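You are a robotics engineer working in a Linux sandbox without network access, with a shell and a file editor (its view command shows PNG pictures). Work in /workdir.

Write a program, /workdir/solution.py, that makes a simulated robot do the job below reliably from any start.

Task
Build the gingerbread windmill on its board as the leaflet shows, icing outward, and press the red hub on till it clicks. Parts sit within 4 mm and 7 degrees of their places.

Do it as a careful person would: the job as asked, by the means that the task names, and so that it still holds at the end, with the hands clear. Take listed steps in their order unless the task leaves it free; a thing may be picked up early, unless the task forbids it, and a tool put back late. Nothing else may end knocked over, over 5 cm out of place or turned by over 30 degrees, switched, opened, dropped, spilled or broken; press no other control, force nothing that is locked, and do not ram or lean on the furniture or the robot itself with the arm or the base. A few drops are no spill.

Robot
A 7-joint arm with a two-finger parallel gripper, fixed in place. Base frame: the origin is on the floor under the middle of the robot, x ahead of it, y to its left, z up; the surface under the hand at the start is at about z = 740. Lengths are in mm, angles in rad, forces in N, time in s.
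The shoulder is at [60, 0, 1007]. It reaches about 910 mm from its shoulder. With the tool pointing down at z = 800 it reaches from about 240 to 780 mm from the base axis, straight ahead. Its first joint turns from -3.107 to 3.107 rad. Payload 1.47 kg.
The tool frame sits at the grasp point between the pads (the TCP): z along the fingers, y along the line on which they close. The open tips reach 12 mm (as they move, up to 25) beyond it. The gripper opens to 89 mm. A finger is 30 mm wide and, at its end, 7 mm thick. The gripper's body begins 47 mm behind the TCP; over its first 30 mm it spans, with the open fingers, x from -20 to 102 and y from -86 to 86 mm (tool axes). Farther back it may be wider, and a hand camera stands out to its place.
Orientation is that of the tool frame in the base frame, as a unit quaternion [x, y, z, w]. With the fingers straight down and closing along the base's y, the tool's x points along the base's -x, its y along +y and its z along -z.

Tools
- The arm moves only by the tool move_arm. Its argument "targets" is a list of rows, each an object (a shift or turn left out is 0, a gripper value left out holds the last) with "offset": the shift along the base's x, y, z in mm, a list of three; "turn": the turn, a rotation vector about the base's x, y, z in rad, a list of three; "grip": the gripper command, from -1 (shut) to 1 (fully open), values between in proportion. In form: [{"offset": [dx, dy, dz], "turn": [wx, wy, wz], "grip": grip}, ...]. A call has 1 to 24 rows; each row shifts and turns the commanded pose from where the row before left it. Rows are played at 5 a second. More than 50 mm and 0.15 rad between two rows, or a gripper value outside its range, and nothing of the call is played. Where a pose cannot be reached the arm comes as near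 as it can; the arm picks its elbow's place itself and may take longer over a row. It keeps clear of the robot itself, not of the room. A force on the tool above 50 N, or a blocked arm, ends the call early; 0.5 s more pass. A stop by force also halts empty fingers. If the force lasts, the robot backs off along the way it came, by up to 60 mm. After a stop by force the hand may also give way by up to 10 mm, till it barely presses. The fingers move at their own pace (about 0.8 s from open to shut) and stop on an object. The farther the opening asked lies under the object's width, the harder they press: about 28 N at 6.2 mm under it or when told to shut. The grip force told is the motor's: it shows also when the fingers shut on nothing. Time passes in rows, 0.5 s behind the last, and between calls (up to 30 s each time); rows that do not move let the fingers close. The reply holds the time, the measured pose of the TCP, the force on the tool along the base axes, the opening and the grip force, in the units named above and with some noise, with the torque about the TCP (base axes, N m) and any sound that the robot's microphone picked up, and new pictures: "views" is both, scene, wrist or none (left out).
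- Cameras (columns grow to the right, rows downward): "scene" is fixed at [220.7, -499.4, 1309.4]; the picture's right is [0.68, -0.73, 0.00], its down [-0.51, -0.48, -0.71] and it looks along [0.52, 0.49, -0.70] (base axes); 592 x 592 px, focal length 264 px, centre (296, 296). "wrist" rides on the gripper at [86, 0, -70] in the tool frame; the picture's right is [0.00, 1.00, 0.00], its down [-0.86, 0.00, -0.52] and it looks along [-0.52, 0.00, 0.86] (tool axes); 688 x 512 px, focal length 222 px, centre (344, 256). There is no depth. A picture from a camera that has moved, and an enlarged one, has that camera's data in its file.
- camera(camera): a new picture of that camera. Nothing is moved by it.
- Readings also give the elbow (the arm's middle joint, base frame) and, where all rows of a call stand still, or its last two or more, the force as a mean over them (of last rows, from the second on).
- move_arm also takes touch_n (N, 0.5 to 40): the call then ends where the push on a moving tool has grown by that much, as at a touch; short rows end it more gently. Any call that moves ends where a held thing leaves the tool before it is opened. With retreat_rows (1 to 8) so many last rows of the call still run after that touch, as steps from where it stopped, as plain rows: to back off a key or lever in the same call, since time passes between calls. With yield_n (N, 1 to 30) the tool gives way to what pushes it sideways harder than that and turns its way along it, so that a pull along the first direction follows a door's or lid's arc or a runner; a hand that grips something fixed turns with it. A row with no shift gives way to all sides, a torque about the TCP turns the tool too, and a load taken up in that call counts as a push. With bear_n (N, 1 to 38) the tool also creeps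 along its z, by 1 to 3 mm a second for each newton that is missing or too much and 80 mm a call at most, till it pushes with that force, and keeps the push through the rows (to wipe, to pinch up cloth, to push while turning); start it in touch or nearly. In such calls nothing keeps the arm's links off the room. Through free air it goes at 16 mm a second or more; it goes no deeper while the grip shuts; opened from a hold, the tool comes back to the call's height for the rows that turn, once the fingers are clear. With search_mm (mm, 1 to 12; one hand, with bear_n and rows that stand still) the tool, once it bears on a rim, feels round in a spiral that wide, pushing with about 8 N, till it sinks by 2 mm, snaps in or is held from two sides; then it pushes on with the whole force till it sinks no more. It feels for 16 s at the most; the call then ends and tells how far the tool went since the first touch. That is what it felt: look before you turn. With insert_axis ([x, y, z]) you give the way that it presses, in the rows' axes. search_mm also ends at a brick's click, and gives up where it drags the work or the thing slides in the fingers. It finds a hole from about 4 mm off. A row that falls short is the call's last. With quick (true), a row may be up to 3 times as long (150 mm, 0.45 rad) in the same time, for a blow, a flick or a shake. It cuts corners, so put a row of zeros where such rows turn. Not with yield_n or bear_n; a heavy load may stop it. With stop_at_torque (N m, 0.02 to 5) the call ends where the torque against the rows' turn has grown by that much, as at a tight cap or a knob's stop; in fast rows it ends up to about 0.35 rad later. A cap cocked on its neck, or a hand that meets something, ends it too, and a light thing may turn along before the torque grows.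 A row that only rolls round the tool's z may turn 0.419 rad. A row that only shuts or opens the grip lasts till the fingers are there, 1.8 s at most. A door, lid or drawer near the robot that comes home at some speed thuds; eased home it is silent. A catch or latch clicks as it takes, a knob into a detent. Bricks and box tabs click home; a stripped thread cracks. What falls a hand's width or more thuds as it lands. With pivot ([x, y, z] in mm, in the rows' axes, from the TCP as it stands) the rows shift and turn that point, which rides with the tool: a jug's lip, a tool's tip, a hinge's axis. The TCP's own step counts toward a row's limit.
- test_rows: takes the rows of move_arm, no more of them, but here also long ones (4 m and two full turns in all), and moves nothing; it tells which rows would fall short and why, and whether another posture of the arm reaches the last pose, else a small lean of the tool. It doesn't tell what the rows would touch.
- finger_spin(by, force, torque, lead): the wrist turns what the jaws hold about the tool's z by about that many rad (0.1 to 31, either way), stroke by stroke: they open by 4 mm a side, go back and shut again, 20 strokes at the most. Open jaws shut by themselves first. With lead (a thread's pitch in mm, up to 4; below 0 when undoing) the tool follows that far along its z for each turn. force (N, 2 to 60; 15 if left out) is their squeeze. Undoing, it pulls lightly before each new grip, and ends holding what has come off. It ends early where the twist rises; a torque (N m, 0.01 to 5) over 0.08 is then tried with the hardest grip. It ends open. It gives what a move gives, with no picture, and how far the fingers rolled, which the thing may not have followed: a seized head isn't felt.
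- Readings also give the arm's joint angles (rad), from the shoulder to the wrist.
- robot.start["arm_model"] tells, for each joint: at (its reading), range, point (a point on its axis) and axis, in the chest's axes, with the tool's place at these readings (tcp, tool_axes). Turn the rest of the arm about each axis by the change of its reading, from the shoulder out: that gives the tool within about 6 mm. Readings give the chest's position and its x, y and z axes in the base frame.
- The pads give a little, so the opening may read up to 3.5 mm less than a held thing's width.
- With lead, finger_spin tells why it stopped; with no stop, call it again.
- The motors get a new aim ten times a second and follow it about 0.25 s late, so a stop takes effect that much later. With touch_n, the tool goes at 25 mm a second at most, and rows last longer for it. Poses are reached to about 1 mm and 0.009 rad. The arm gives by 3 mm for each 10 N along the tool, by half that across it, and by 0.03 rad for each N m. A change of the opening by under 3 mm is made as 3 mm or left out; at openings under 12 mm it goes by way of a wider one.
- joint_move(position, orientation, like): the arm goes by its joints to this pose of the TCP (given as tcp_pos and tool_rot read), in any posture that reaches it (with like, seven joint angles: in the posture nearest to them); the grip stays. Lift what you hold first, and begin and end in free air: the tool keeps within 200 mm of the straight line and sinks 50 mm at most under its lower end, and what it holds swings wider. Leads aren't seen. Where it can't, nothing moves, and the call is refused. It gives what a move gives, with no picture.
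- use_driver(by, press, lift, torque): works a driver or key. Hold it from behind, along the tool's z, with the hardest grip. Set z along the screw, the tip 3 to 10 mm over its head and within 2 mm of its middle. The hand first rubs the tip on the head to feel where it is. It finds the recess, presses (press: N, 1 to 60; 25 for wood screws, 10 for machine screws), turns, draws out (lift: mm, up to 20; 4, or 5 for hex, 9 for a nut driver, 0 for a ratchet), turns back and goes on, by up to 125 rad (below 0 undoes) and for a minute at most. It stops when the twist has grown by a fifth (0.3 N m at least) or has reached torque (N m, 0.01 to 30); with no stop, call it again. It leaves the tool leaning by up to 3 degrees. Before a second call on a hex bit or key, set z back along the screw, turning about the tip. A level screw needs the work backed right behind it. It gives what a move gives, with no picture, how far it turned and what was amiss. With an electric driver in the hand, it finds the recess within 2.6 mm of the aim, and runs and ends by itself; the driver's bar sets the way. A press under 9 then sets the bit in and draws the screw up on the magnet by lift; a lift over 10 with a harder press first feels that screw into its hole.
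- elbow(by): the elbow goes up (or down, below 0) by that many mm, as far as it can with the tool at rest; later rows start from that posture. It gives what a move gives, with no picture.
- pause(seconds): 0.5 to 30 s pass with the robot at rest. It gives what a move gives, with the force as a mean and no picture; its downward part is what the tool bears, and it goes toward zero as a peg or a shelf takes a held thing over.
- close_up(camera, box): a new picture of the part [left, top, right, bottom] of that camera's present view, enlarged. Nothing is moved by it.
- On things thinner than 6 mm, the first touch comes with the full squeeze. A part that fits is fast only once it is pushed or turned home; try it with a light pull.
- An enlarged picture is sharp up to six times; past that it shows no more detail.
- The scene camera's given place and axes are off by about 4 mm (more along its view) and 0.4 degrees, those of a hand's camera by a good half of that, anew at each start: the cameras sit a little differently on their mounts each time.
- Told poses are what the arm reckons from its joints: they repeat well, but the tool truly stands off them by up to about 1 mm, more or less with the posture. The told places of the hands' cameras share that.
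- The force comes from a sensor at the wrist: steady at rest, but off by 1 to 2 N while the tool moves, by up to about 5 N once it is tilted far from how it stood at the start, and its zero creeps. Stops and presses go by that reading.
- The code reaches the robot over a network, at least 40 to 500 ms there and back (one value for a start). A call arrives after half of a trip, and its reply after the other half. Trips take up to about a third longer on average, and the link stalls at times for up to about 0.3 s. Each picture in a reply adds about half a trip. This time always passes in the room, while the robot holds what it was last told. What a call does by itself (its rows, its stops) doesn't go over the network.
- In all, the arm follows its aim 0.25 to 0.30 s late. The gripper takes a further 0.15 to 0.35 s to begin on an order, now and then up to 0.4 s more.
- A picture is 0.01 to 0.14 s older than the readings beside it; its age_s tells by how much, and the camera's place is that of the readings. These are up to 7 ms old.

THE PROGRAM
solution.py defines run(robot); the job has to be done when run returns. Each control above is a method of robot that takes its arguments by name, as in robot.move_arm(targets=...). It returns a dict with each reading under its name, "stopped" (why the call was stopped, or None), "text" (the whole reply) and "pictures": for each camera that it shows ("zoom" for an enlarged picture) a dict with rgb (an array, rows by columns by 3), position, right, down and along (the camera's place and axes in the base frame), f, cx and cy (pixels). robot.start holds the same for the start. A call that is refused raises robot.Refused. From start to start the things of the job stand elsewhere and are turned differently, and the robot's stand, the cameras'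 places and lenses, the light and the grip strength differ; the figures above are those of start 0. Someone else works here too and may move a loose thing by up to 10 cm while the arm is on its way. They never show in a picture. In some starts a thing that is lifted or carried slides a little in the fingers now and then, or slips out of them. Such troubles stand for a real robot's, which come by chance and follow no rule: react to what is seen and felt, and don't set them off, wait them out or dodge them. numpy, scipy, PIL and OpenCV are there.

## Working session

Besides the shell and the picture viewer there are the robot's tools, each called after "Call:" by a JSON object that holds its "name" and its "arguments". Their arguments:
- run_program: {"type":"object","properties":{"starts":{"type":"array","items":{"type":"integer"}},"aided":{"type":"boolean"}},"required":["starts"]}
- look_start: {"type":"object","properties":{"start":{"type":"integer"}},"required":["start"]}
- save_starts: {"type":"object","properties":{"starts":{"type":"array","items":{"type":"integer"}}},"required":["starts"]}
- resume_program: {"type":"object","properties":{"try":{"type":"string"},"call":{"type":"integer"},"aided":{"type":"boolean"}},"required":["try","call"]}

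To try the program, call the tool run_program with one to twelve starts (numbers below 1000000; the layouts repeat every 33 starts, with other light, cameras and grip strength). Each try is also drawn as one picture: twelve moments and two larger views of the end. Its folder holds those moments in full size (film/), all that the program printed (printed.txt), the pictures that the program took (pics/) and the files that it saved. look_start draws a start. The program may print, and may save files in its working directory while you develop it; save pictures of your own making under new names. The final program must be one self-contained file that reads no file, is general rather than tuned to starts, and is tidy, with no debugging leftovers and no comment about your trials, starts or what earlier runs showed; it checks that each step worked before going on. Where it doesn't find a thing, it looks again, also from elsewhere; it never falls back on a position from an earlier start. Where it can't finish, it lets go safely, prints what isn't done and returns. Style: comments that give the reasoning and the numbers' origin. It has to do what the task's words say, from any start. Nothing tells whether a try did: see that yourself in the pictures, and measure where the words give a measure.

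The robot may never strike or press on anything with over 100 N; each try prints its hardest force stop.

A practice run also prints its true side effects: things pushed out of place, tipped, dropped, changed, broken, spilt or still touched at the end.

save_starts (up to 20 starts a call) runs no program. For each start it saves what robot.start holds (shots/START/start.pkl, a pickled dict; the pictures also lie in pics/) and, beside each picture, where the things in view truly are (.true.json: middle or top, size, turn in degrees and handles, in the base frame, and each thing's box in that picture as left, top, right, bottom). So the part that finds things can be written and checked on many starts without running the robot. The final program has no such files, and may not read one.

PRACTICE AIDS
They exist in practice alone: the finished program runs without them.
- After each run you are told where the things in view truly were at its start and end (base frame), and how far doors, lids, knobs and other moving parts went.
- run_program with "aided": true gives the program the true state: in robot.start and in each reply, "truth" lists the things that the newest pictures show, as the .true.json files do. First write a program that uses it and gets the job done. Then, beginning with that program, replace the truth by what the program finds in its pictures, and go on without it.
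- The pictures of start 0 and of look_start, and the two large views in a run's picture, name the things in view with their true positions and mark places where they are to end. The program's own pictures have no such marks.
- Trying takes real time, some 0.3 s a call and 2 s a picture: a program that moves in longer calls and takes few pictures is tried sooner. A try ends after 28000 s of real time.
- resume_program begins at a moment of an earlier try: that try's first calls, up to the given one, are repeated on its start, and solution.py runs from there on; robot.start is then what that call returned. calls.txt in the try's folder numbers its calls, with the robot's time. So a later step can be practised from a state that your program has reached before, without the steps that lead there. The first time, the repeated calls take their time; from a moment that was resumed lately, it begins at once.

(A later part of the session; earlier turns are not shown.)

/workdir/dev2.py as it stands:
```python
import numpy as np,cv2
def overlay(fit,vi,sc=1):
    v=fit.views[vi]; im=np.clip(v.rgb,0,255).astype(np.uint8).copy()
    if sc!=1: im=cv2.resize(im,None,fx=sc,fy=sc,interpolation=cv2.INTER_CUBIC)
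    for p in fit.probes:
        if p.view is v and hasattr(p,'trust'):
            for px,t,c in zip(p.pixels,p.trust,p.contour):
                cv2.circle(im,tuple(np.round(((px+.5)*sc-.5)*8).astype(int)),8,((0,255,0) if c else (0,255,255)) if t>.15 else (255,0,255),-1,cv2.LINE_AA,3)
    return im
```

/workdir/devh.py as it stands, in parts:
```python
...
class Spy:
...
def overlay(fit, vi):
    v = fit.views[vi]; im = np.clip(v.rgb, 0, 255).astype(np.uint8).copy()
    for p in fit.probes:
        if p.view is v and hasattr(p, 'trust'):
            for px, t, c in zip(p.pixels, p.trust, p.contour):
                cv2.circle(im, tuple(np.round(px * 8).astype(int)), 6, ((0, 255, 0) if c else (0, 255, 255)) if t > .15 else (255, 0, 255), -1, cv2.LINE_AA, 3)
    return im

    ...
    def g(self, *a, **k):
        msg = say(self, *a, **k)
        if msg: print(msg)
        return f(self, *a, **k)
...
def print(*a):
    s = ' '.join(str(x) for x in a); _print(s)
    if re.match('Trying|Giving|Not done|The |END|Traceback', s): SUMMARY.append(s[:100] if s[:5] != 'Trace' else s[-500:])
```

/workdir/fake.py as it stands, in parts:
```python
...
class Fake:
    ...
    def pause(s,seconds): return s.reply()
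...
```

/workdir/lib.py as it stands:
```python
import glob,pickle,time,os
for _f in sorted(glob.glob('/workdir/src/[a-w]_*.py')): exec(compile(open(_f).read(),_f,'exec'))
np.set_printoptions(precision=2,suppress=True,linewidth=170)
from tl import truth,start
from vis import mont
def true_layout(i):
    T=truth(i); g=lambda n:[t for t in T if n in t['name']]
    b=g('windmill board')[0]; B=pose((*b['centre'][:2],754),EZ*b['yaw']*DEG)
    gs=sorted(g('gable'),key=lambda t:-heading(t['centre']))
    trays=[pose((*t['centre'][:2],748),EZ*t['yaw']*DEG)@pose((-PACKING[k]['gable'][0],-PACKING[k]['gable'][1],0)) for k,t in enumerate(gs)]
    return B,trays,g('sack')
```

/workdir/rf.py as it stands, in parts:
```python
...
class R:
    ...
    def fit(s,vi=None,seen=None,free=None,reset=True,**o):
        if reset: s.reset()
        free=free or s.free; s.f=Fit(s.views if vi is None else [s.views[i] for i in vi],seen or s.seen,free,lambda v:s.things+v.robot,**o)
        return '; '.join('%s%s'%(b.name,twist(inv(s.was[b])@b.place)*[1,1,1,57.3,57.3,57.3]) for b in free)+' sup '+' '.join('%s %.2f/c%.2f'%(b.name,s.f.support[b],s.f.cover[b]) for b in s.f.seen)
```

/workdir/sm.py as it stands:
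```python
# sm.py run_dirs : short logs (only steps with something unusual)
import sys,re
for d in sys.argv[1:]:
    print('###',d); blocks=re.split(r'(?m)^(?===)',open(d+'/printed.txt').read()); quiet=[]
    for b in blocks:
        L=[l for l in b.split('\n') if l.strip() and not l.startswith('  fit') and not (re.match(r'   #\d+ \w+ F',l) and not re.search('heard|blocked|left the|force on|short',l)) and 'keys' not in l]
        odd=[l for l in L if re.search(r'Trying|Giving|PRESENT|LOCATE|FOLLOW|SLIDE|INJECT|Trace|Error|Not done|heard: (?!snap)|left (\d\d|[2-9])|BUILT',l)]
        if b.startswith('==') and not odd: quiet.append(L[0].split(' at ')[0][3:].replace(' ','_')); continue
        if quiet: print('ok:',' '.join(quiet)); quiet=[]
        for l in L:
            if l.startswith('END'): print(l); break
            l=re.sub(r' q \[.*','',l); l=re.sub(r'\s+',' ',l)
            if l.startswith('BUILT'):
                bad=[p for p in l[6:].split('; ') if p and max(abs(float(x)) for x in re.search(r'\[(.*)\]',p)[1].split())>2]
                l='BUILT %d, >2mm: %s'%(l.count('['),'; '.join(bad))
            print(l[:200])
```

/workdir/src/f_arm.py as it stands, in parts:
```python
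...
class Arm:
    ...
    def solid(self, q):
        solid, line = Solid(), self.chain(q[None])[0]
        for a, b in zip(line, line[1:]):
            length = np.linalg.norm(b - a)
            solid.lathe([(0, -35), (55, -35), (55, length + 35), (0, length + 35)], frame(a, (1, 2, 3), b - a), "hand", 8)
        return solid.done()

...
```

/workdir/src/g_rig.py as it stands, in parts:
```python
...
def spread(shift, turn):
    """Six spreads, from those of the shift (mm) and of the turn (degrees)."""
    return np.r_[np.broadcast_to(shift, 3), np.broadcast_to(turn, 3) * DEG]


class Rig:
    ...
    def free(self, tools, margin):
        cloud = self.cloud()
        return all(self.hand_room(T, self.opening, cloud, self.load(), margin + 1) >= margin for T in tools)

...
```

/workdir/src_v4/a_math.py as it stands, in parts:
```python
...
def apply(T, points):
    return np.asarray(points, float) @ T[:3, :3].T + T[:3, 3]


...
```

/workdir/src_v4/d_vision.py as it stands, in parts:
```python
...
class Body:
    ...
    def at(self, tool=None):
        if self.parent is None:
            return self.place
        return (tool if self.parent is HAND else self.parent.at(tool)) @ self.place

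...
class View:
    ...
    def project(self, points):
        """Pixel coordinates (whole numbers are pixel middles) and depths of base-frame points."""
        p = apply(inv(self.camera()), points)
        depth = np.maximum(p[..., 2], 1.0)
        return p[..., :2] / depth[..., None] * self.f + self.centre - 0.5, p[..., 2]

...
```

View /workdir/m.png

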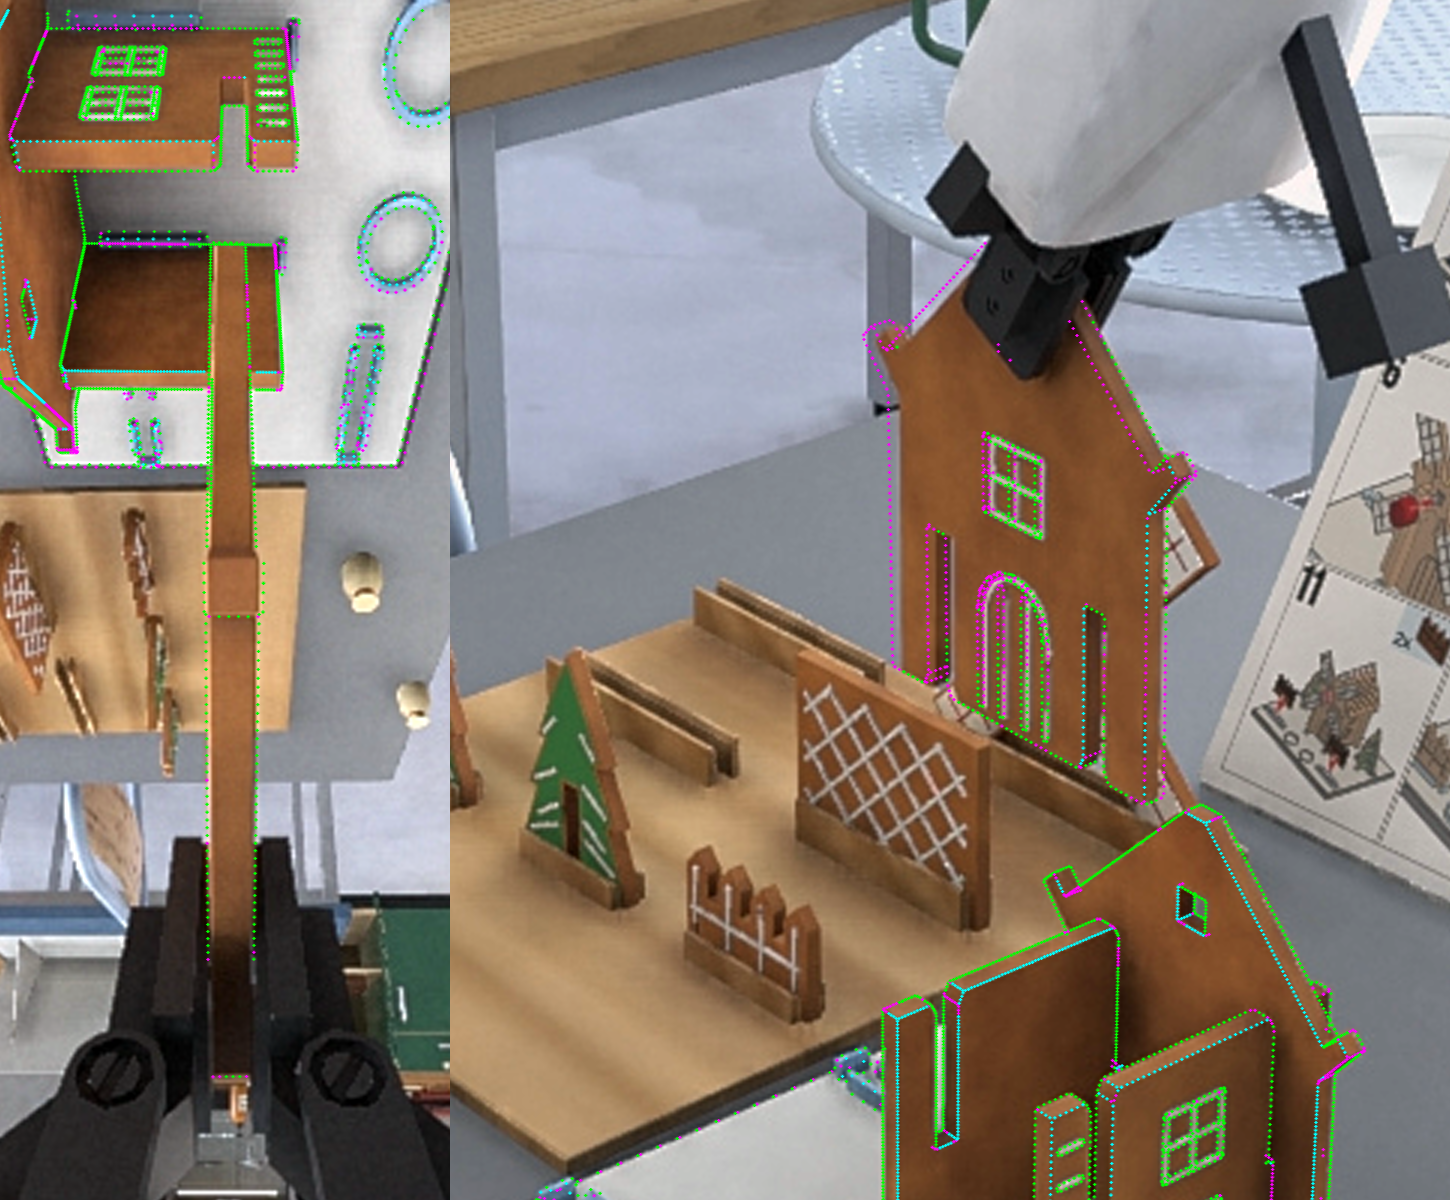

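```bash
cd /workdir; cat > t17.py <<'E'
from rf import *
from PIL import Image
import sys
ims=[]
for n in ('046','088','181','074'):
    r=R('runs/036_start41/fit%s.pkl'%n)
    hold=r.by['hold']; g=r.seen[0]; base=r.seen[1]; sc=r.by['scene']; wr=r.by['wrist']
    mv=hold if hold in r.free else g
    print(n,'scene only, base only',r.fit([1],seen=r.seen[1:],free={sc:spread(5,.5)})[:60])
    print(n,'scene only, hold',r.fit([1],seen=[g],free={mv:spread(3,3)},reset=False))
    v=r.views[1]; px=v.project(apply(g.at(v.tool),g.solid.corners))[0]; c=px.mean(0).astype(int)
    im=np.pad(overlay(r.f,1,3),((600,600),(600,600),(0,0)))[c[1]*3+150:c[1]*3+1050,c[0]*3+370:c[0]*3+830]; ims.append(im)
Image.fromarray(np.hstack(ims)).save('m.png')
E
python3 t17.py
```

```text
046 scene only, base only scene[-1.44 -1.03 -0.37 -0.05  0.06 -0.03] sup board 0.67/c0
046 scene only, hold hold[ 0.67  1.62 -3.1   0.03  0.47  0.29] sup gable 0.87/c0.89Traceback (most recent call last):
  File "/workdir/t17.py", line 12, in <module>
    im=np.pad(overlay(r.f,1,3),((600,600),(600,600),(0,0)))[c[1]*3+150:c[1]*3+1050,c[0]*3+370:c[0]*3+830]; ims.append(im)
              ~~~~~~~^^^^^^^^^
  File "/workdir/dev2.py", line 3, in overlay
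    v=fit.views[vi]; im=np.clip(v.rgb,0,255).astype(np.uint8).copy()
      ~~~~~~~~~^^^^
IndexError: list index out of range
```

View /workdir/m.png

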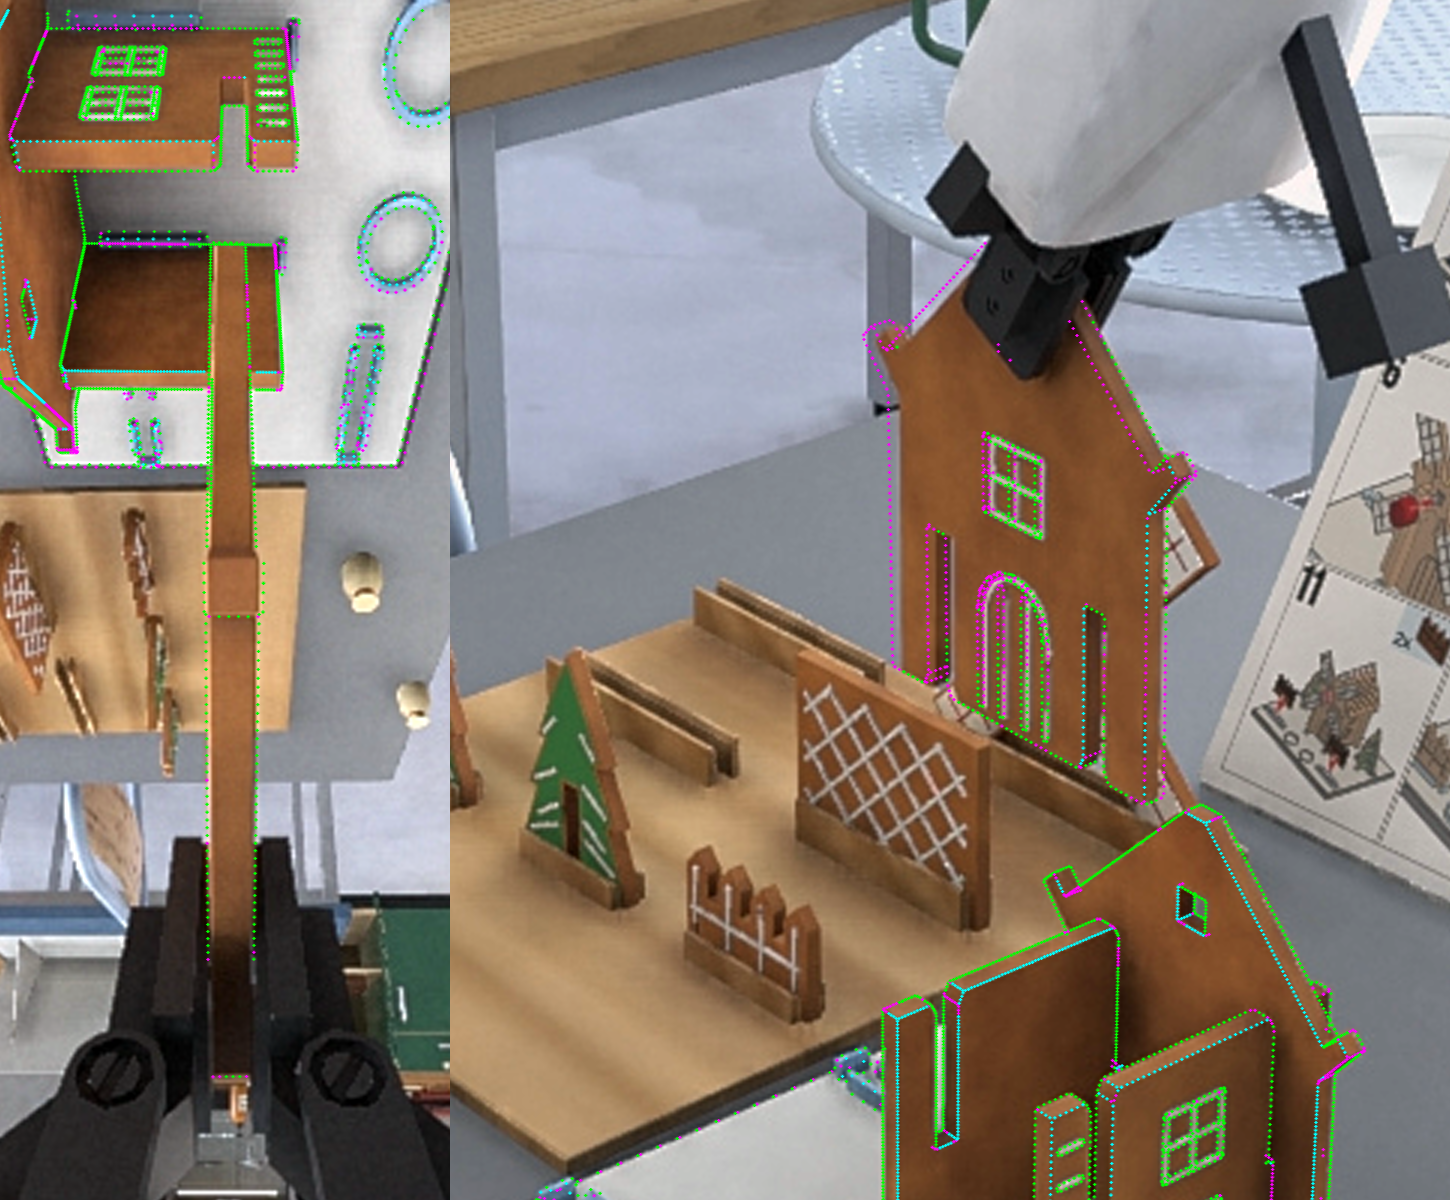

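```bash
cd /workdir; sed -i 's/overlay(r.f,1,3)/overlay(r.f,0,3)/' t17.py; python3 t17.py && cp m.png m2.png
```

```text
046 scene only, base only scene[-1.44 -1.03 -0.37 -0.05  0.06 -0.03] sup board 0.67/c0
046 scene only, hold hold[ 0.67  1.62 -3.1   0.03  0.47  0.29] sup gable 0.87/c0.89
088 scene only, base only scene[-0.3  -1.7  -0.42 -0.07  0.02  0.03] sup board 0.63/c0
088 scene only, hold hold[  4.78 -12.75   4.19  -1.5   -0.6   -1.87] sup gable 0.70/c0.85
181 scene only, base only scene[ 3.17  2.08  6.1   0.03 -0.11  0.08] sup tray 0.69/c0.
181 scene only, hold hold[-2.49 -1.95  2.19 -0.49  0.18  0.25] sup gable 0.76/c0.60
074 scene only, base only scene[ 1.25  4.58  0.29  0.18 -0.05 -0.01] sup tray 0.68/c0.
074 scene only, hold gable[ 0.56  1.84  0.33  0.45 -0.32 -2.15] sup gable 0.77/c0.82
```

View /workdir/m2.png

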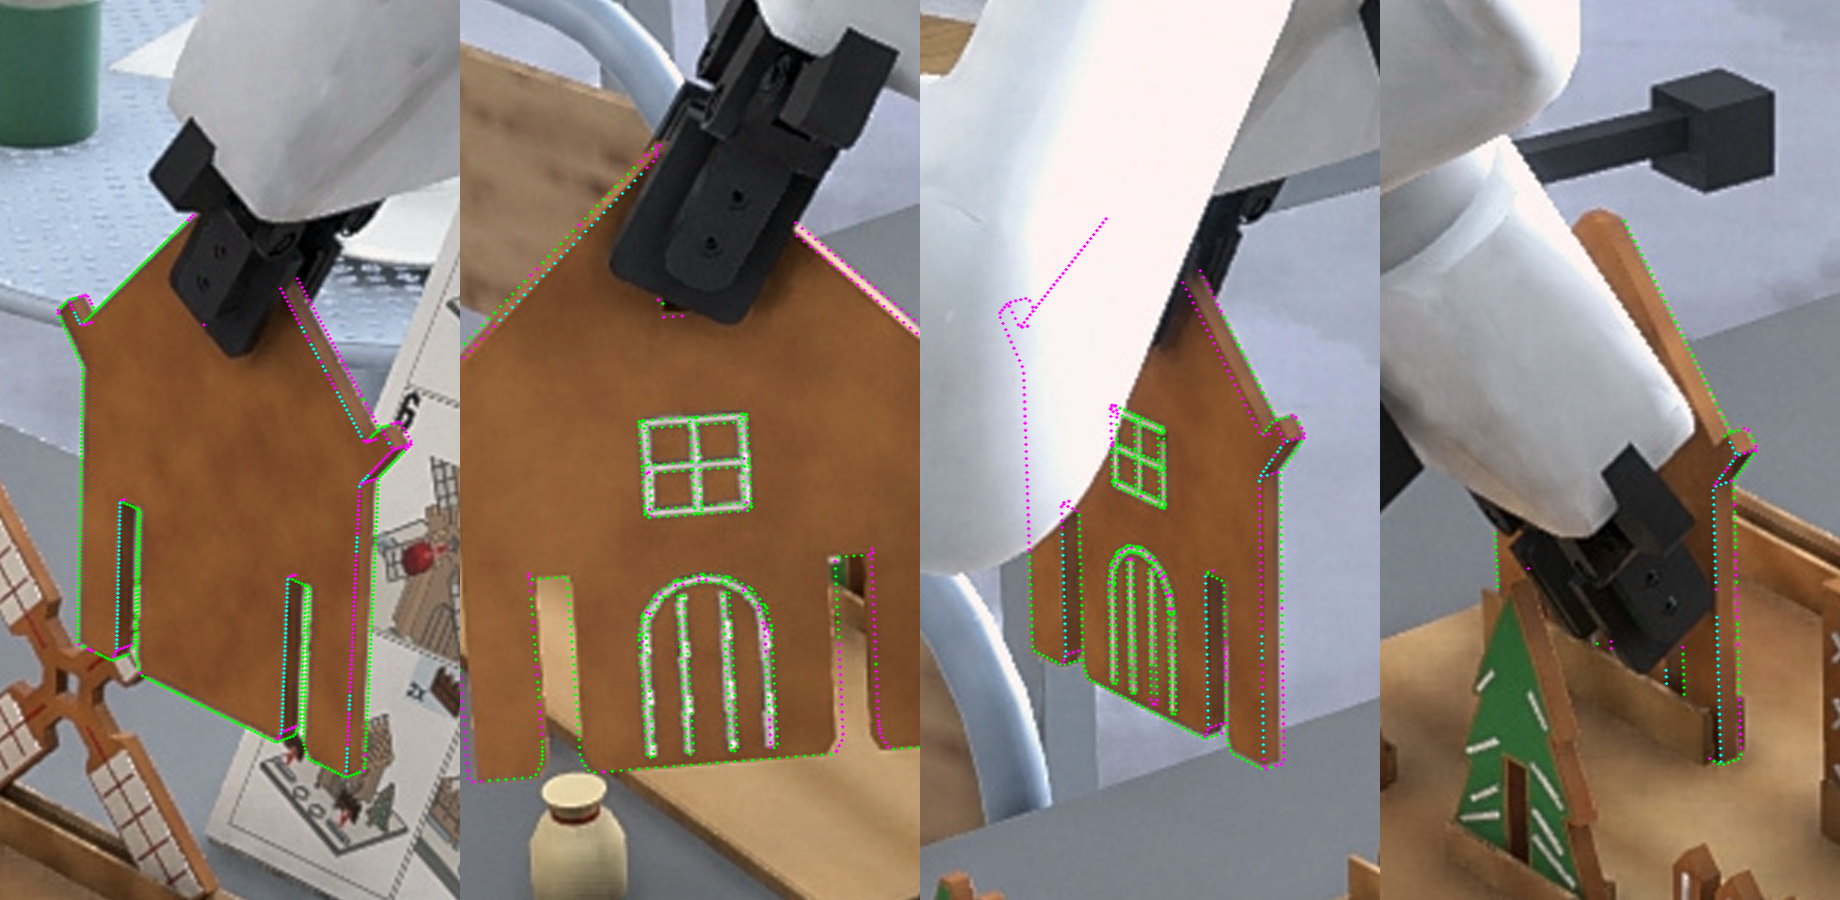

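```bash
cd /workdir; ls runs/036_start41 | grep -v "^fit\|^state"; ls runs/036_start41/film; cat > t18.py <<'E'
from rf import *
import sys,copy
def scaled(s,k):
    t=copy.copy(s); S=np.array([k,1,1])
    t.faces=[([l*S for l in f[0]],)+tuple(f[1:]) for f in s.faces]
    for a in ('a','b','anchors','corners','cloud'): setattr(t,a,getattr(s,a)*S)
    return t
for n in sys.argv[2:]:
    r=R('runs/%s/fit%s.pkl'%(sys.argv[1],n))
    hold=r.by['hold']; gs=[b for b in r.seen if b.name=='gable'] ; g=gs[0]; s=g.solid; out=[]
    for k in (.92,.94,.96,.98,1,1.02):
        g.solid=scaled(s,k); free=dict(r.free)
        if r.by['scene'] in free: free[r.by['scene']]=spread(3,.1)
        r.fit(free=free); out.append('%.2f:%.2f'%(k,r.f.support[g]))
    print(n,len(r.views),int(r.f.length[g]),' '.join(out))
E
python3 t18.py 036_start41 046 055 056 065 074 077 079 088 116
```

```text
calls.txt
film
film.png
pics
printed.txt
solution.py
00_0s.png
01_38s.png
02_73s.png
03_120s.png
04_169s.png
05_200s.png
06_253s.png
07_299s.png
08_372s.png
09_470s.png
10_553s.png
11_661s.png
046 2 844 0.92:0.56 0.94:0.74 0.96:0.79 0.98:0.85 1.00:0.87 1.02:0.84
055 1 170 0.92:0.94 0.94:0.98 0.96:0.96 0.98:0.98 1.00:0.99 1.02:0.96
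056 2 682 0.92:0.63 0.94:0.67 0.96:0.61 0.98:0.59 1.00:0.63 1.02:0.56
065 2 640 0.92:0.55 0.94:0.62 0.96:0.64 0.98:0.64 1.00:0.68 1.02:0.62
074 2 453 0.92:0.88 0.94:0.90 0.96:0.84 0.98:0.82 1.00:0.81 1.02:0.79
077 1 352 0.92:0.88 0.94:0.86 0.96:0.94 0.98:0.92 1.00:0.90 1.02:0.90
079 2 1484 0.92:0.87 0.94:0.88 0.96:0.90 0.98:0.89 1.00:0.81 1.02:0.74
088 2 1654 0.92:0.80 0.94:0.93 0.96:0.85 0.98:0.73 1.00:0.63 1.02:0.57
116 2 1667 0.92:0.83 0.94:0.93 0.96:0.85 0.98:0.71 1.00:0.64 1.02:0.58
```

```bash
cd /workdir
cat > solution.py <<'E'
def run(robot):
    print(robot.pause(seconds=0.5)['opening'])
E
python3 sm.py runs/036_start55 | cut -c1-160 | head -50; grep -n "" runs/036_start55/printed.txt | sed -n '/call 276/,+50p' | grep -v "^[0-9]*:  fit[0-9]* #[0-9]* hold\[[^;]*| sup hub [^ ]* [^ ]* [^ ]*s$" | cut -c1-200
```

```text
### runs/036_start55
ok: wall right_wall gable front_gable axle sail
== hub at call 236 t 437
 take hub w16 g 0.00 at [ 0. -8. 26.5] depth 10 cost 0.39 tilt 0
 put rest cost 0.01 tilt 20
 left 1.3 open 16.8
Trying again: the hub is not seen where it was set down
 LOCATE hub near [ 643. -418. 774.] #264
 found at [ 646. -418. 776.] y [-0.1 0.99 0.04] z [-0.11 -0.05 0.99] tray
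== hub at call 276 t 521
 take hub w24 g 1.05 at [ -0. -24. 15.76] depth 21 cost 1.23 tilt 7
 put hub cost 0.61 tilt 20
 left 9.5 open 24.2
 PRESENT
 left 9.7 open 24.2
 PRESENT
 left 9.6 open 24.2
 PRESENT
 left 9.8 open 24.2
 PRESENT
 left -1.0 open 24.2
== hub at call 376 t 694
 take hub w24 g 0.35 at [ -0. -20.92 14.96] depth 20 cost 0.27 tilt 10
 put hub cost 0.08 tilt 23
 left 10.0 open 23.0
 PRESENT
 left 10.0 open 23.0
 PRESENT
 left 10.7 open 23.0
 PRESENT
 left 11.2 open 23.0
 PRESENT
 left -1.0 open 23.0
== hub at call 477 t 861
 take hub w24 g 0.35 at [ -0. -20.92 14.96] depth 20 cost 0.30 tilt 11
 put hub cost 0.09 tilt 23
 left 11.2 open 23.8
 PRESENT
 left 11.0 open 23.8
 PRESENT
 left 11.0 open 23.8
 PRESENT
 left 10.8 open 23.8
 PRESENT
 left -1.3 open 23.8
== hub at call 578 t 1034
 take hub w24 g 0.35 at [ -0. -20.92 14.96] depth 20 cost 0.30 tilt 11
 put hub cost 0.10 tilt 23
 left 10.9 open 23.8
 PRESENT
185:== hub at call 276 t 521
186: take hub w24 g 1.05 at [ -0.   -24.    15.76] depth 21 cost 1.23 tilt 7 q [-0.69  1.17  0.04  0.74  0.08  1.18  0.77]
187:  fit160 #281 hub[-0.4 -1.4 -0.0 -0.2 -0.0 1.0] | sup hub 0.98/85 c0.88 0.1s
188: put hub cost 0.61 tilt 20 q [-0.3  -0.05  0.02  2.46  0.37  0.44 -2.39]
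189:  fit161 #290 board[-0.2 -0.0 -0.3 -0.0 -0.0 0.0] | sup board 0.76/2824 c0.97 gable 0.77/542 c0.70 0.4s
190:  fit162 #290 hold[-1.1 0.2 0.2 -0.0 0.0 -0.1] | sup hub 0.76/144 c0.84 board 0.79/3509 c0.98 0.7s
199:  fit171 #294 scene[-0.1 -0.1 -0.9 0.0 0.0 0.0]; hold[0.2 0.0 -0.1 0.0 0.0 0.0] | sup hub 0.77/94 c0.88 board 0.82/2199 c0.99 0.7s
208:   #297 move_arm F [-0.3  1.7 -0.2] open 24.2 stopped in row 5: TOUCH
209:   #298 move_arm F [-0.1  1.5  0.1] open 24.2 stopped in row 3: TOUCH
210:   left 9.5 open 24.2
211: PRESENT
212:  fit180 #304 hold[0.3 0.1 -0.1 0.0 0.2 0.0] | sup hub 0.81/162 c0.81 board 0.78/2329 c0.98 0.6s
221:  fit189 #308 board[-0.0 -0.5 -0.2 -0.0 -0.0 0.1] | sup board 0.79/2839 c0.97 gable 0.81/555 c0.70 0.4s
222:  fit190 #308 hold[-0.5 0.1 0.2 -0.0 -0.0 -0.0] | sup hub 0.77/143 c0.84 board 0.81/3547 c0.98 0.7s
231:  fit199 #312 hold[0.2 -0.1 -0.2 0.0 0.0 0.1] | sup hub 0.74/89 c0.88 board 0.81/2179 c0.99 0.8s
```

Call:
{"name": "resume_program", "arguments": {"try": "036_start41", "call": 177}}

```text
start 41: the program ran to its end; ended at 373 s after 1 calls; force stops 0; side effects: none; picture: runs/037_start41/film.png
truly, at the start (base frame, mm): iced windmill board middle [357.0, 354.0, 750.0], turned -46.0 degrees; gingerbread wall middle [187.0, 735.0, 798.0], turned -45.0 degrees; gingerbread gable middle [237.0, 805.0, 823.0], turned -45.0 degrees; gingerbread roof middle [294.0, 630.0, 785.0], turned -45.0 degrees; forked gingerbread tree middle [109.0, 692.0, 784.0], turned -45.0 degrees; pointed gingerbread tree middle [181.0, 622.0, 794.0], turned -45.0 degrees; gingerbread fence middle [252.0, 552.0, 769.0], turned -45.0 degrees; marzipan sack middle [-45.0, 520.0, 759.0], turned -106.0 degrees; gingerbread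 wall middle [662.0, 313.0, 798.0], turned -28.0 degrees; gingerbread gable middle [798.0, 239.0, 823.0], turned -28.0 degrees; gingerbread roof middle [757.0, 164.0, 785.0], turned -28.0 degrees; forked gingerbread tree middle [625.0, 236.0, 784.0], turned -28.0 degrees; pointed gingerbread tree middle [734.0, 80.0, 794.0], turned -28.0 degrees; gingerbread fence middle [688.0, 14.0, 769.0], turned -28.0 degrees; marzipan sack middle [118.0, 459.0, 759.0], turned -113.0 degrees; gingerbread sail cross middle [356.0, 688.0, 822.0], turned -45.0 degrees
truly, at the end (base frame, mm): iced windmill board middle [357.0, 354.0, 750.0], turned -46.0 degrees; gingerbread wall middle [402.0, 350.0, 804.0], turned 44.0 degrees; gingerbread gable middle [186.0, 736.0, 823.0], turned -45.0 degrees; gingerbread roof middle [294.0, 630.0, 785.0], turned -45.0 degrees; forked gingerbread tree middle [109.0, 692.0, 784.0], turned -45.0 degrees; pointed gingerbread tree middle [181.0, 622.0, 794.0], turned -45.0 degrees; gingerbread fence middle [252.0, 552.0, 769.0], turned -45.0 degrees; marzipan sack middle [-45.0, 520.0, 759.0], turned -106.0 degrees; gingerbread wall middle [355.0, 399.0, 804.0], turned -137.0 degrees; gingerbread gable middle [404.0, 398.0, 829.0], turned 134.0 degrees; gingerbread roof middle [757.0, 164.0, 785.0], turned -28.0 degrees; forked gingerbread tree middle [625.0, 236.0, 784.0], turned -28.0 degrees; pointed gingerbread tree middle [734.0, 80.0, 794.0], turned -28.0 degrees; gingerbread fence middle [688.0, 14.0, 769.0], turned -28.0 degrees; marzipan sack middle [118.0, 459.0, 759.0], turned -113.0 degrees; gingerbread sail cross middle [356.0, 688.0, 822.0], turned -45.0 degrees
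18.8
```

```bash
cd /workdir; cat > t17.py <<'E'
from rf import *
from PIL import Image
import sys
rows=[]
for n in sys.argv[2:]:
    r=R('runs/%s/fit%s.pkl'%(sys.argv[1],n))
    print(n,r.fit()); g=r.seen[0]; ims=[]
    for k,v in enumerate(r.views[:2]):
        px=v.project(apply(g.at(v.tool),g.solid.corners))[0]; c=px.mean(0); h=int(max(np.ptp(px,axis=0).max()*1.1,40)); sc=max(1,round(250/h))
        for raw in (0,1):
            im=overlay(r.f,k,sc) if not raw else cv2.resize(np.clip(v.rgb,0,255).astype(np.uint8),None,fx=sc,fy=sc,interpolation=cv2.INTER_CUBIC)
            x,y=(c*sc).astype(int); ims.append(np.pad(im,((300,300),(300,300),(0,0)))[y+75:y+525,x+75:x+525])
    rows.append(np.hstack(ims))
Image.fromarray(np.vstack(rows)).save('m2.png')
E
python3 t17.py 036_start55 171 299
```

```text
171 board[ 0.02  0.01  0.46 -0.03  0.01 -0.  ]; scene[-0.05 -0.07 -0.92  0.02  0.    0.02]; gable[ 0.03 -0.   -0.08  0.    0.03 -0.  ]; sail[ 0.02  0.02  0.01  0.03  0.   -0.06]; wall[-0.05  0.02 -0.01  0.01  0.   -0.01]; gable[ 0.01  0.07  0.05  0.08 -0.02 -0.05]; wall[-0.01 -0.11  0.03 -0.   -0.01  0.04]; axle[ 0.04  0.05 -0.01  0.05  0.01 -0.02]; hold[ 0.18  0.01 -0.14  0.    0.01  0.01] sup hub 0.78/c0.88 board 0.82/c0.99 gable 0.91/c0.92 sail 0.86/c0.70 wall 0.93/c0.86 gable 0.93/c0.91 wall 0.82/c0.92 axle 0.75/c0.70
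299 board[ 0.13 -0.02  0.46  0.06 -0.01  0.04]; scene[-0.31  0.03 -1.11  0.01  0.01 -0.03]; gable[-0.19 -0.3  -0.14 -0.15  0.09 -0.07]; sail[-0.04  0.03 -0.09 -0.01  0.01 -0.06]; wall[ 0.04 -0.08 -0.01  0.04  0.11  0.05]; gable[-0.01  0.   -0.05  0.11 -0.03 -0.1 ]; wall[-0.1  -0.03 -0.   -0.05 -0.05  0.03]; axle[-0.03  0.09 -0.05 -0.08 -0.   -0.06]; hold[ 0.14 -0.09 -0.23 -0.   -0.03  0.03] sup hub 0.82/c0.91 board 0.81/c0.99 gable 0.93/c0.92 sail 0.88/c0.71 wall 0.94/c0.87 gable 0.92/c0.93 wall 0.81/c0.94 axle 0.76/c0.65
```

View /workdir/m2.png

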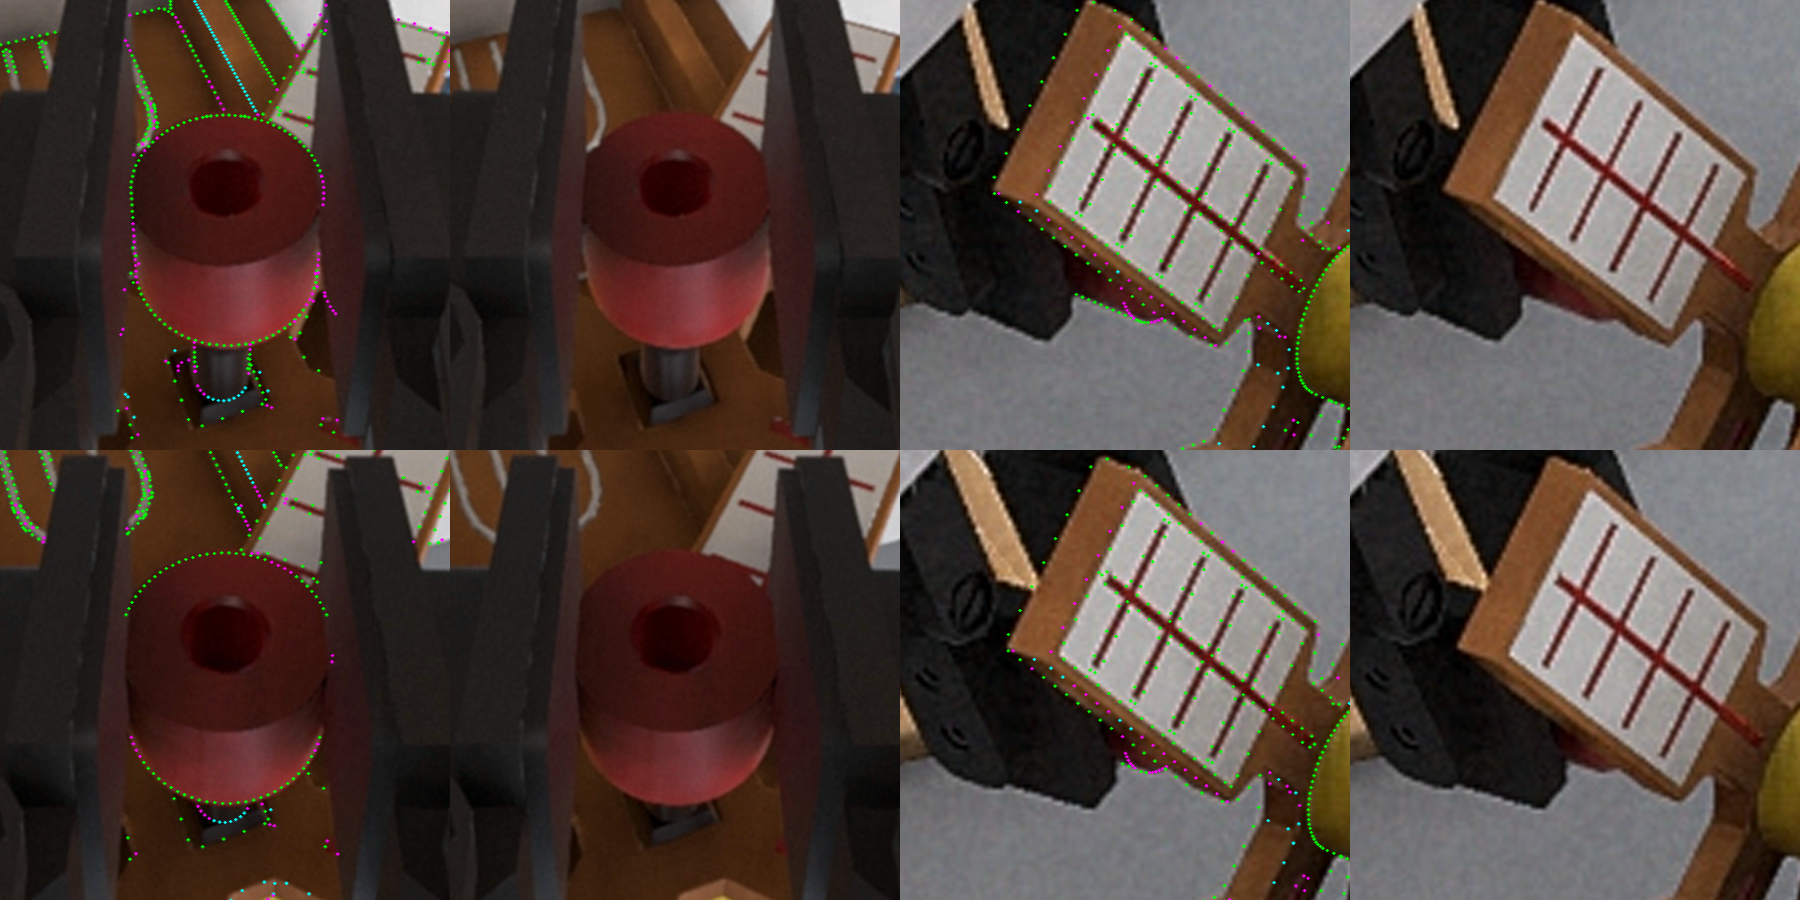

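```bash
cd /workdir
cat t9.py fake.py lib.py; cat src/h_find.py | sed -n '95,190p'
```

```text
# plan-only check: python3 t9.py [-pMM] [-v] layouts
from fake import *
V='-v' in sys.argv; pull=[float(a[2:]) for a in sys.argv if a.startswith('-p')]
for i in (int(a) for a in sys.argv[1:] if a[0]!='-'):
    job=world(i); rig=job.rig; t0=time.time(); out=[]
    if pull: job.board.place=shifted(job.board.place,-pull[0]*unit((job.board.place[:3,3]-rig.arm.shoulder)*(1,1,0)))
    for step in STEPS:
        while seats:=[s for s in step if s.name not in job.built]:
            t=time.time()
            try:
                part,seat,w=job.choose(seats)
                if V: print(i,'%-12s cost %.2f (g %.2f p %.2f d %.2f) at'%(seat.name,w.cost,w.grasp.cost,w.pick.cost,w.drop.cost),w.grasp.pose[:3,3],'depth %.0f tilt %.0f %.0f'%(w.grasp.depth,tilt(w.pick.berth.pose@w.grasp.pose),tilt(w.drop.berth.pose@w.grasp.pose)),'%.1fs'%(time.time()-t))
                if w.cost>2.2 or (seat.tray and seat.kind!='hub'): out.append('%s %s %.1f'%(seat.kind,seat.name[:4],w.cost))
            except OutOfReach as e:
                p=job.better_place(e.args[0]); st=inv(job.board.place)@p; job.slid=job.slid@st; job.board.place=p; out.append('SLIDE for %s %s'%(e.args[0].name,twist(st)[[0,1,5]])); continue
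            except Trouble as e:
                seat=max(seats,key=lambda s:gap(job.seat_pose(s),pose(rig.arm.shoulder))[0]); part=[p for p in job.survey.parts if p.name==seat.kind and p not in job.built.values()][0]
                out.append('!! %s'%seat.name)
            part.place,part.parent=seat.pose,seat.tray or job.board
            if not seat.tray: job.built[seat.name]=part
    print(i,'%.0fs'%(time.time()-t0),'; '.join(out),flush=True)
# kinematic stand-in for offline checks of planning and travel
from lib import *
import sys,traceback
class Refused(Exception): pass
class Fake:
    Refused=Refused
    def __init__(s,i):
        s.start=start(i); s.arm=Arm(s.start); s.arm.low[:]=np.array(s.start['arm_model']['range'])[:,0]; s.arm.high[:]=np.array(s.start['arm_model']['range'])[:,1]; s.arm.low[3]=.42
        s.q=np.array(s.start['joint angles']); s.T=s.arm.forward(s.q[None])[0][0]; s.open=89; s.width=0; s.n=0; s.job=None
    def reply(s):
        s.n+=1
        return dict(tcp_pos=s.T[:3,3].tolist(),tool_rot=Rotation.from_matrix(s.T[:3,:3]).as_quat().tolist(),opening=s.open,ft_force=[0,0,0],finger_force=9,torque=[0,0,0],stopped=None,text='',**{'joint angles':s.q.tolist()})
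    def move_arm(s,targets,**o):
        for r in targets:
            T=s.T.copy(); T[:3,3]+=r.get('offset',0); T[:3,:3]=pose(turn=r.get('turn',(0,0,0)))[:3,:3]@T[:3,:3]
            q,ok=s.arm.follow(T[None],s.q[None].copy())
            if not ok[0]: print('    FALLS SHORT',q[0])
            s.q,s.T=q[0],T
            if 'grip' in r: s.open=max((r['grip']+1)*44.5,s.width-1)
        return s.reply()
    def joint_move(s,position,orientation,like=None):
        s.T=pose(position,Rotation.from_quat(orientation).as_rotvec()); s.q=np.array(like); return s.reply()
    def pause(s,seconds): return s.reply()
def world(i):
    job=Job(Fake(i)); B,tr,sk=true_layout(i); sv=job.survey; job.rig.robot.job=job
    sv.board=Body('board',SOLIDS['board'],B); sv.trays=[Body('tray',TRAYS[k],tr[k]) for k in (0,1)]
    sv.parts=[Body(n,SOLIDS[n],rack_pose(PACKING[k],n),sv.trays[k]) for k in (0,1) for n in PACKING[k]]
    sv.parts+=[Body('sack',SOLIDS['sack'],pose((*q['centre'][:2],q['centre'][2]-19)) if q['tilt']<45 else frame(np.r_[q['centre'][:2],754.1]-19*level(q['yaw']*DEG+np.pi/2),EZ,level(q['yaw']*DEG+np.pi/2))) for q in sk]
    job.rig.things=[sv.board]+sv.trays+sv.parts
    L=pickle.load(open('/workdir/leaflets.pkl','rb')) if os.path.exists('/workdir/leaflets.pkl') else {}
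    d=(B[:3,3]-job.rig.arm.shoulder)*(1,1,0); h=heading(d)
    job.leaflet=sv.leaflet=Body('leaflet',LEAFLET,L[i%33] if i%33 in L and i%33!=19 else pose(B[:3,3]+level(h)*230-6*EZ,EZ*(h-np.pi/2))); job.rig.things.append(sv.leaflet)
    return job
def tilt(T): return np.degrees(np.arccos(np.clip(-T[2,2],-1,1)))
import glob,pickle,time,os
for _f in sorted(glob.glob('/workdir/src/[a-w]_*.py')): exec(compile(open(_f).read(),_f,'exec'))
np.set_printoptions(precision=2,suppress=True,linewidth=170)
from tl import truth,start
from vis import mont
def true_layout(i):
    T=truth(i); g=lambda n:[t for t in T if n in t['name']]
    b=g('windmill board')[0]; B=pose((*b['centre'][:2],754),EZ*b['yaw']*DEG)
    gs=sorted(g('gable'),key=lambda t:-heading(t['centre']))
    trays=[pose((*t['centre'][:2],748),EZ*t['yaw']*DEG)@pose((-PACKING[k]['gable'][0],-PACKING[k]['gable'][1],0)) for k,t in enumerate(gs)]
    return B,trays,g('sack')

def tray_marks(packing):
    """Wood with the biscuits standing on it, and no wood round it."""
    biscuits = np.vstack([apply(rack_pose(packing, kind), SOLIDS[kind].cloud[::12])
                          for kind in ("wall", "gable", "roof")])
    biscuits = biscuits[biscuits[:, 2] < 80]
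    other_way = biscuits * (-1, -1, 1)
    return [("wood", patch((-135, 135), (-146, 146), step=15), 1), ("wood", rim(160, 171), -1),
            ("bread", biscuits, 1), ("bread", other_way, -0.5)]


def leaflet_marks():
    """The lower part of a printed sheet, with bare table before it and beside it."""
    sheet = patch((-195, 195), (10, 100), step=15)
    sheet[:, 2] = sheet[:, 1] * 257 / 140
    beside = np.vstack([patch((s * 235, s * 235), (0, 50)) for s in (1, -1)])
    beside[:, 2] = beside[:, 1] * 257 / 140
    return [("print", sheet, 1), ("print", patch((-195, 195), (-45, -25), step=15), -0.7), ("print", beside, -0.3)]


# The colours that give a part away. Icing is left out: the table and the board look the same.
COLOURS = dict(fork=("green", "bread"), point=("green", "bread"), sail=("bread", "red"), axle=("yellow", "black"),
               hub=("red",), stick=("red",), sack=("sack",))


class Hull:
    """Where in space the views agree on a part's colours, as far as the known things do not account for them."""

    def __init__(self, views, known, kind, centre, reach, height, cell):
        self.solid, self.cell, self.low = SOLIDS[kind], cell, np.r_[centre[:2] - reach, TABLE - 2 * cell]
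        axes = [np.arange(low, low + size, cell) for low, size in zip(self.low, (2 * reach, 2 * reach, height + 2 * cell))]
        self.grid = np.stack(np.meshgrid(*axes, indexing="ij"), -1)
        colours, total, count = COLOURS.get(kind, ("bread",)), 0, 0
        for view in views:
            near, _, stuffs = view.render(known(view))
            pixels, depth = view.project(self.grid.reshape(len(self.grid), -1, 3))
            scale = view.f / np.median(np.abs(depth))
            # Stripes of icing, up to 10 mm wide, count as the part; a known thing of its colour tells nothing.
            alike = np.float32(np.max([feature(view, name) for name in colours], 0))
            alike = cv2.morphologyEx(alike, cv2.MORPH_CLOSE, np.ones((int(np.clip(5 * scale, 1, 8)) * 2 + 1,) * 2, np.uint8))
            taken = cv2.dilate(np.uint8(np.isin(stuffs, [STUFFS.index(name) for name in colours])), np.ones((5, 5), np.uint8))
            evidence = cv2.GaussianBlur((2 - taken) * alike - 1, (0, 0), max(0.5, 0.3 * cell * scale))
            seen = view.inside(pixels, depth) & ((depth - 6) * view.sample(near, pixels) < 1)
            total, count = total + seen * view.sample(evidence, pixels), count + seen
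        self.score = ((total - 0.3) / (count + 1)).reshape(self.grid.shape[:3])
        self.score[:, :, :2] = -1.5      # under the table's top

    def rate(self, turns, middles, points, weights):
        cells = np.rint((points @ turns.transpose(0, 2, 1) + (middles - self.low)[:, None]) / self.cell).astype(int)
        return self.score.ravel()[np.ravel_multi_index(cells.T, self.score.shape, "clip")].T @ weights

    def search(self, count, apart, chains=60):
        """The best poses, unlike each other: the part's surface has the colour, and a rim round it has not."""
        random, body = np.random.default_rng(0), self.solid.cloud - self.solid.middle
        tree = cKDTree(body)
        body = body[np.unique(np.round(body / (np.ptp(body, axis=0).max() / 9)), axis=0, return_index=True)[1]]
        rim = body + 7 * unit(body + 1e-6)
        rim = rim[tree.query(rim)[0] > 4]
        marks = np.r_[body * 0.92, rim], np.r_[np.full(len(body), 1 / len(body)), np.full(len(rim), -0.4 / len(rim))]
        # Random poses through the likeliest cells; the best of them climb on, each by itself.
        seeds = self.grid.reshape(-1, 3)[np.argsort(-self.score.ravel())[:int(3e5 / self.cell ** 3)]]
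        turns = Rotation.from_quat(random.normal(size=(8000, 4))).as_matrix()
        middles = random.choice(seeds, 8000) - np.einsum("kij,kj->ki", turns, random.choice(body, 8000))
        best = np.argsort(-self.rate(turns, middles, *marks))[:chains]
        for step in np.geomspace(1, 0.08, 25):
            jolt = random.normal(size=(chains, 40, 6)) * random.random((chains, 40, 1)) * step * spread(12, 30)
            jolt[:, 0] = 0
            turns = Rotation.from_rotvec(jolt.reshape(-1, 6)[:, 3:]).as_matrix() @ np.repeat(turns[best], 40, 0)
            middles = np.repeat(middles[best], 40, 0) + jolt.reshape(-1, 6)[:, :3]
            score = self.rate(turns, middles, *marks)
            best = score.reshape(chains, 40).argmax(1) + 40 * np.arange(chains)
        found = []
        for k in sorted(best, key=lambda k: -score[k]):
            place = frame(middles[k], turns[k][:, 0], turns[k][:, 2]) @ pose(-self.solid.middle)
            unlike = (tree.query(apply(inv(T) @ place, body + self.solid.middle) - self.solid.middle)[0].max() > apart
                      for T in found)
            if score[k] > 0.05 and all(unlike):
                found.append(place)
        return found[:count]


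def look_alikes(kind, place):
    """Poses that fill much the same space. Icing is too thin to tell in a hull, and small round parts too plump."""
    solid = SOLIDS[kind]
    middle = apply(place, solid.middle)
    if kind in ("sack", "hub"):
        axes = [EZ, -EZ] + [level(angle * DEG) for angle in range(0, 360, 30)]
        upright = pose(turn=EX * np.pi / 2) if kind == "hub" else np.eye(4)
        return [frame(middle, np.cross(axis, (1, 2, 3)), axis) @ upright @ pose(-solid.middle) for axis in axes]
    angles = dict(wall=(0, 90, 180, 270), roof=(0,), fence=(0, 180), axle=(0, 30, 60)).get(kind, (0,))
    flips = (0, 180) if kind in ("wall", "gable", "roof") else (0,)
    return [place @ pose(solid.middle, EY * angle * DEG) @ pose(turn=EZ * flip * DEG) @ pose(-solid.middle)
            for angle in angles for flip in flips]
```

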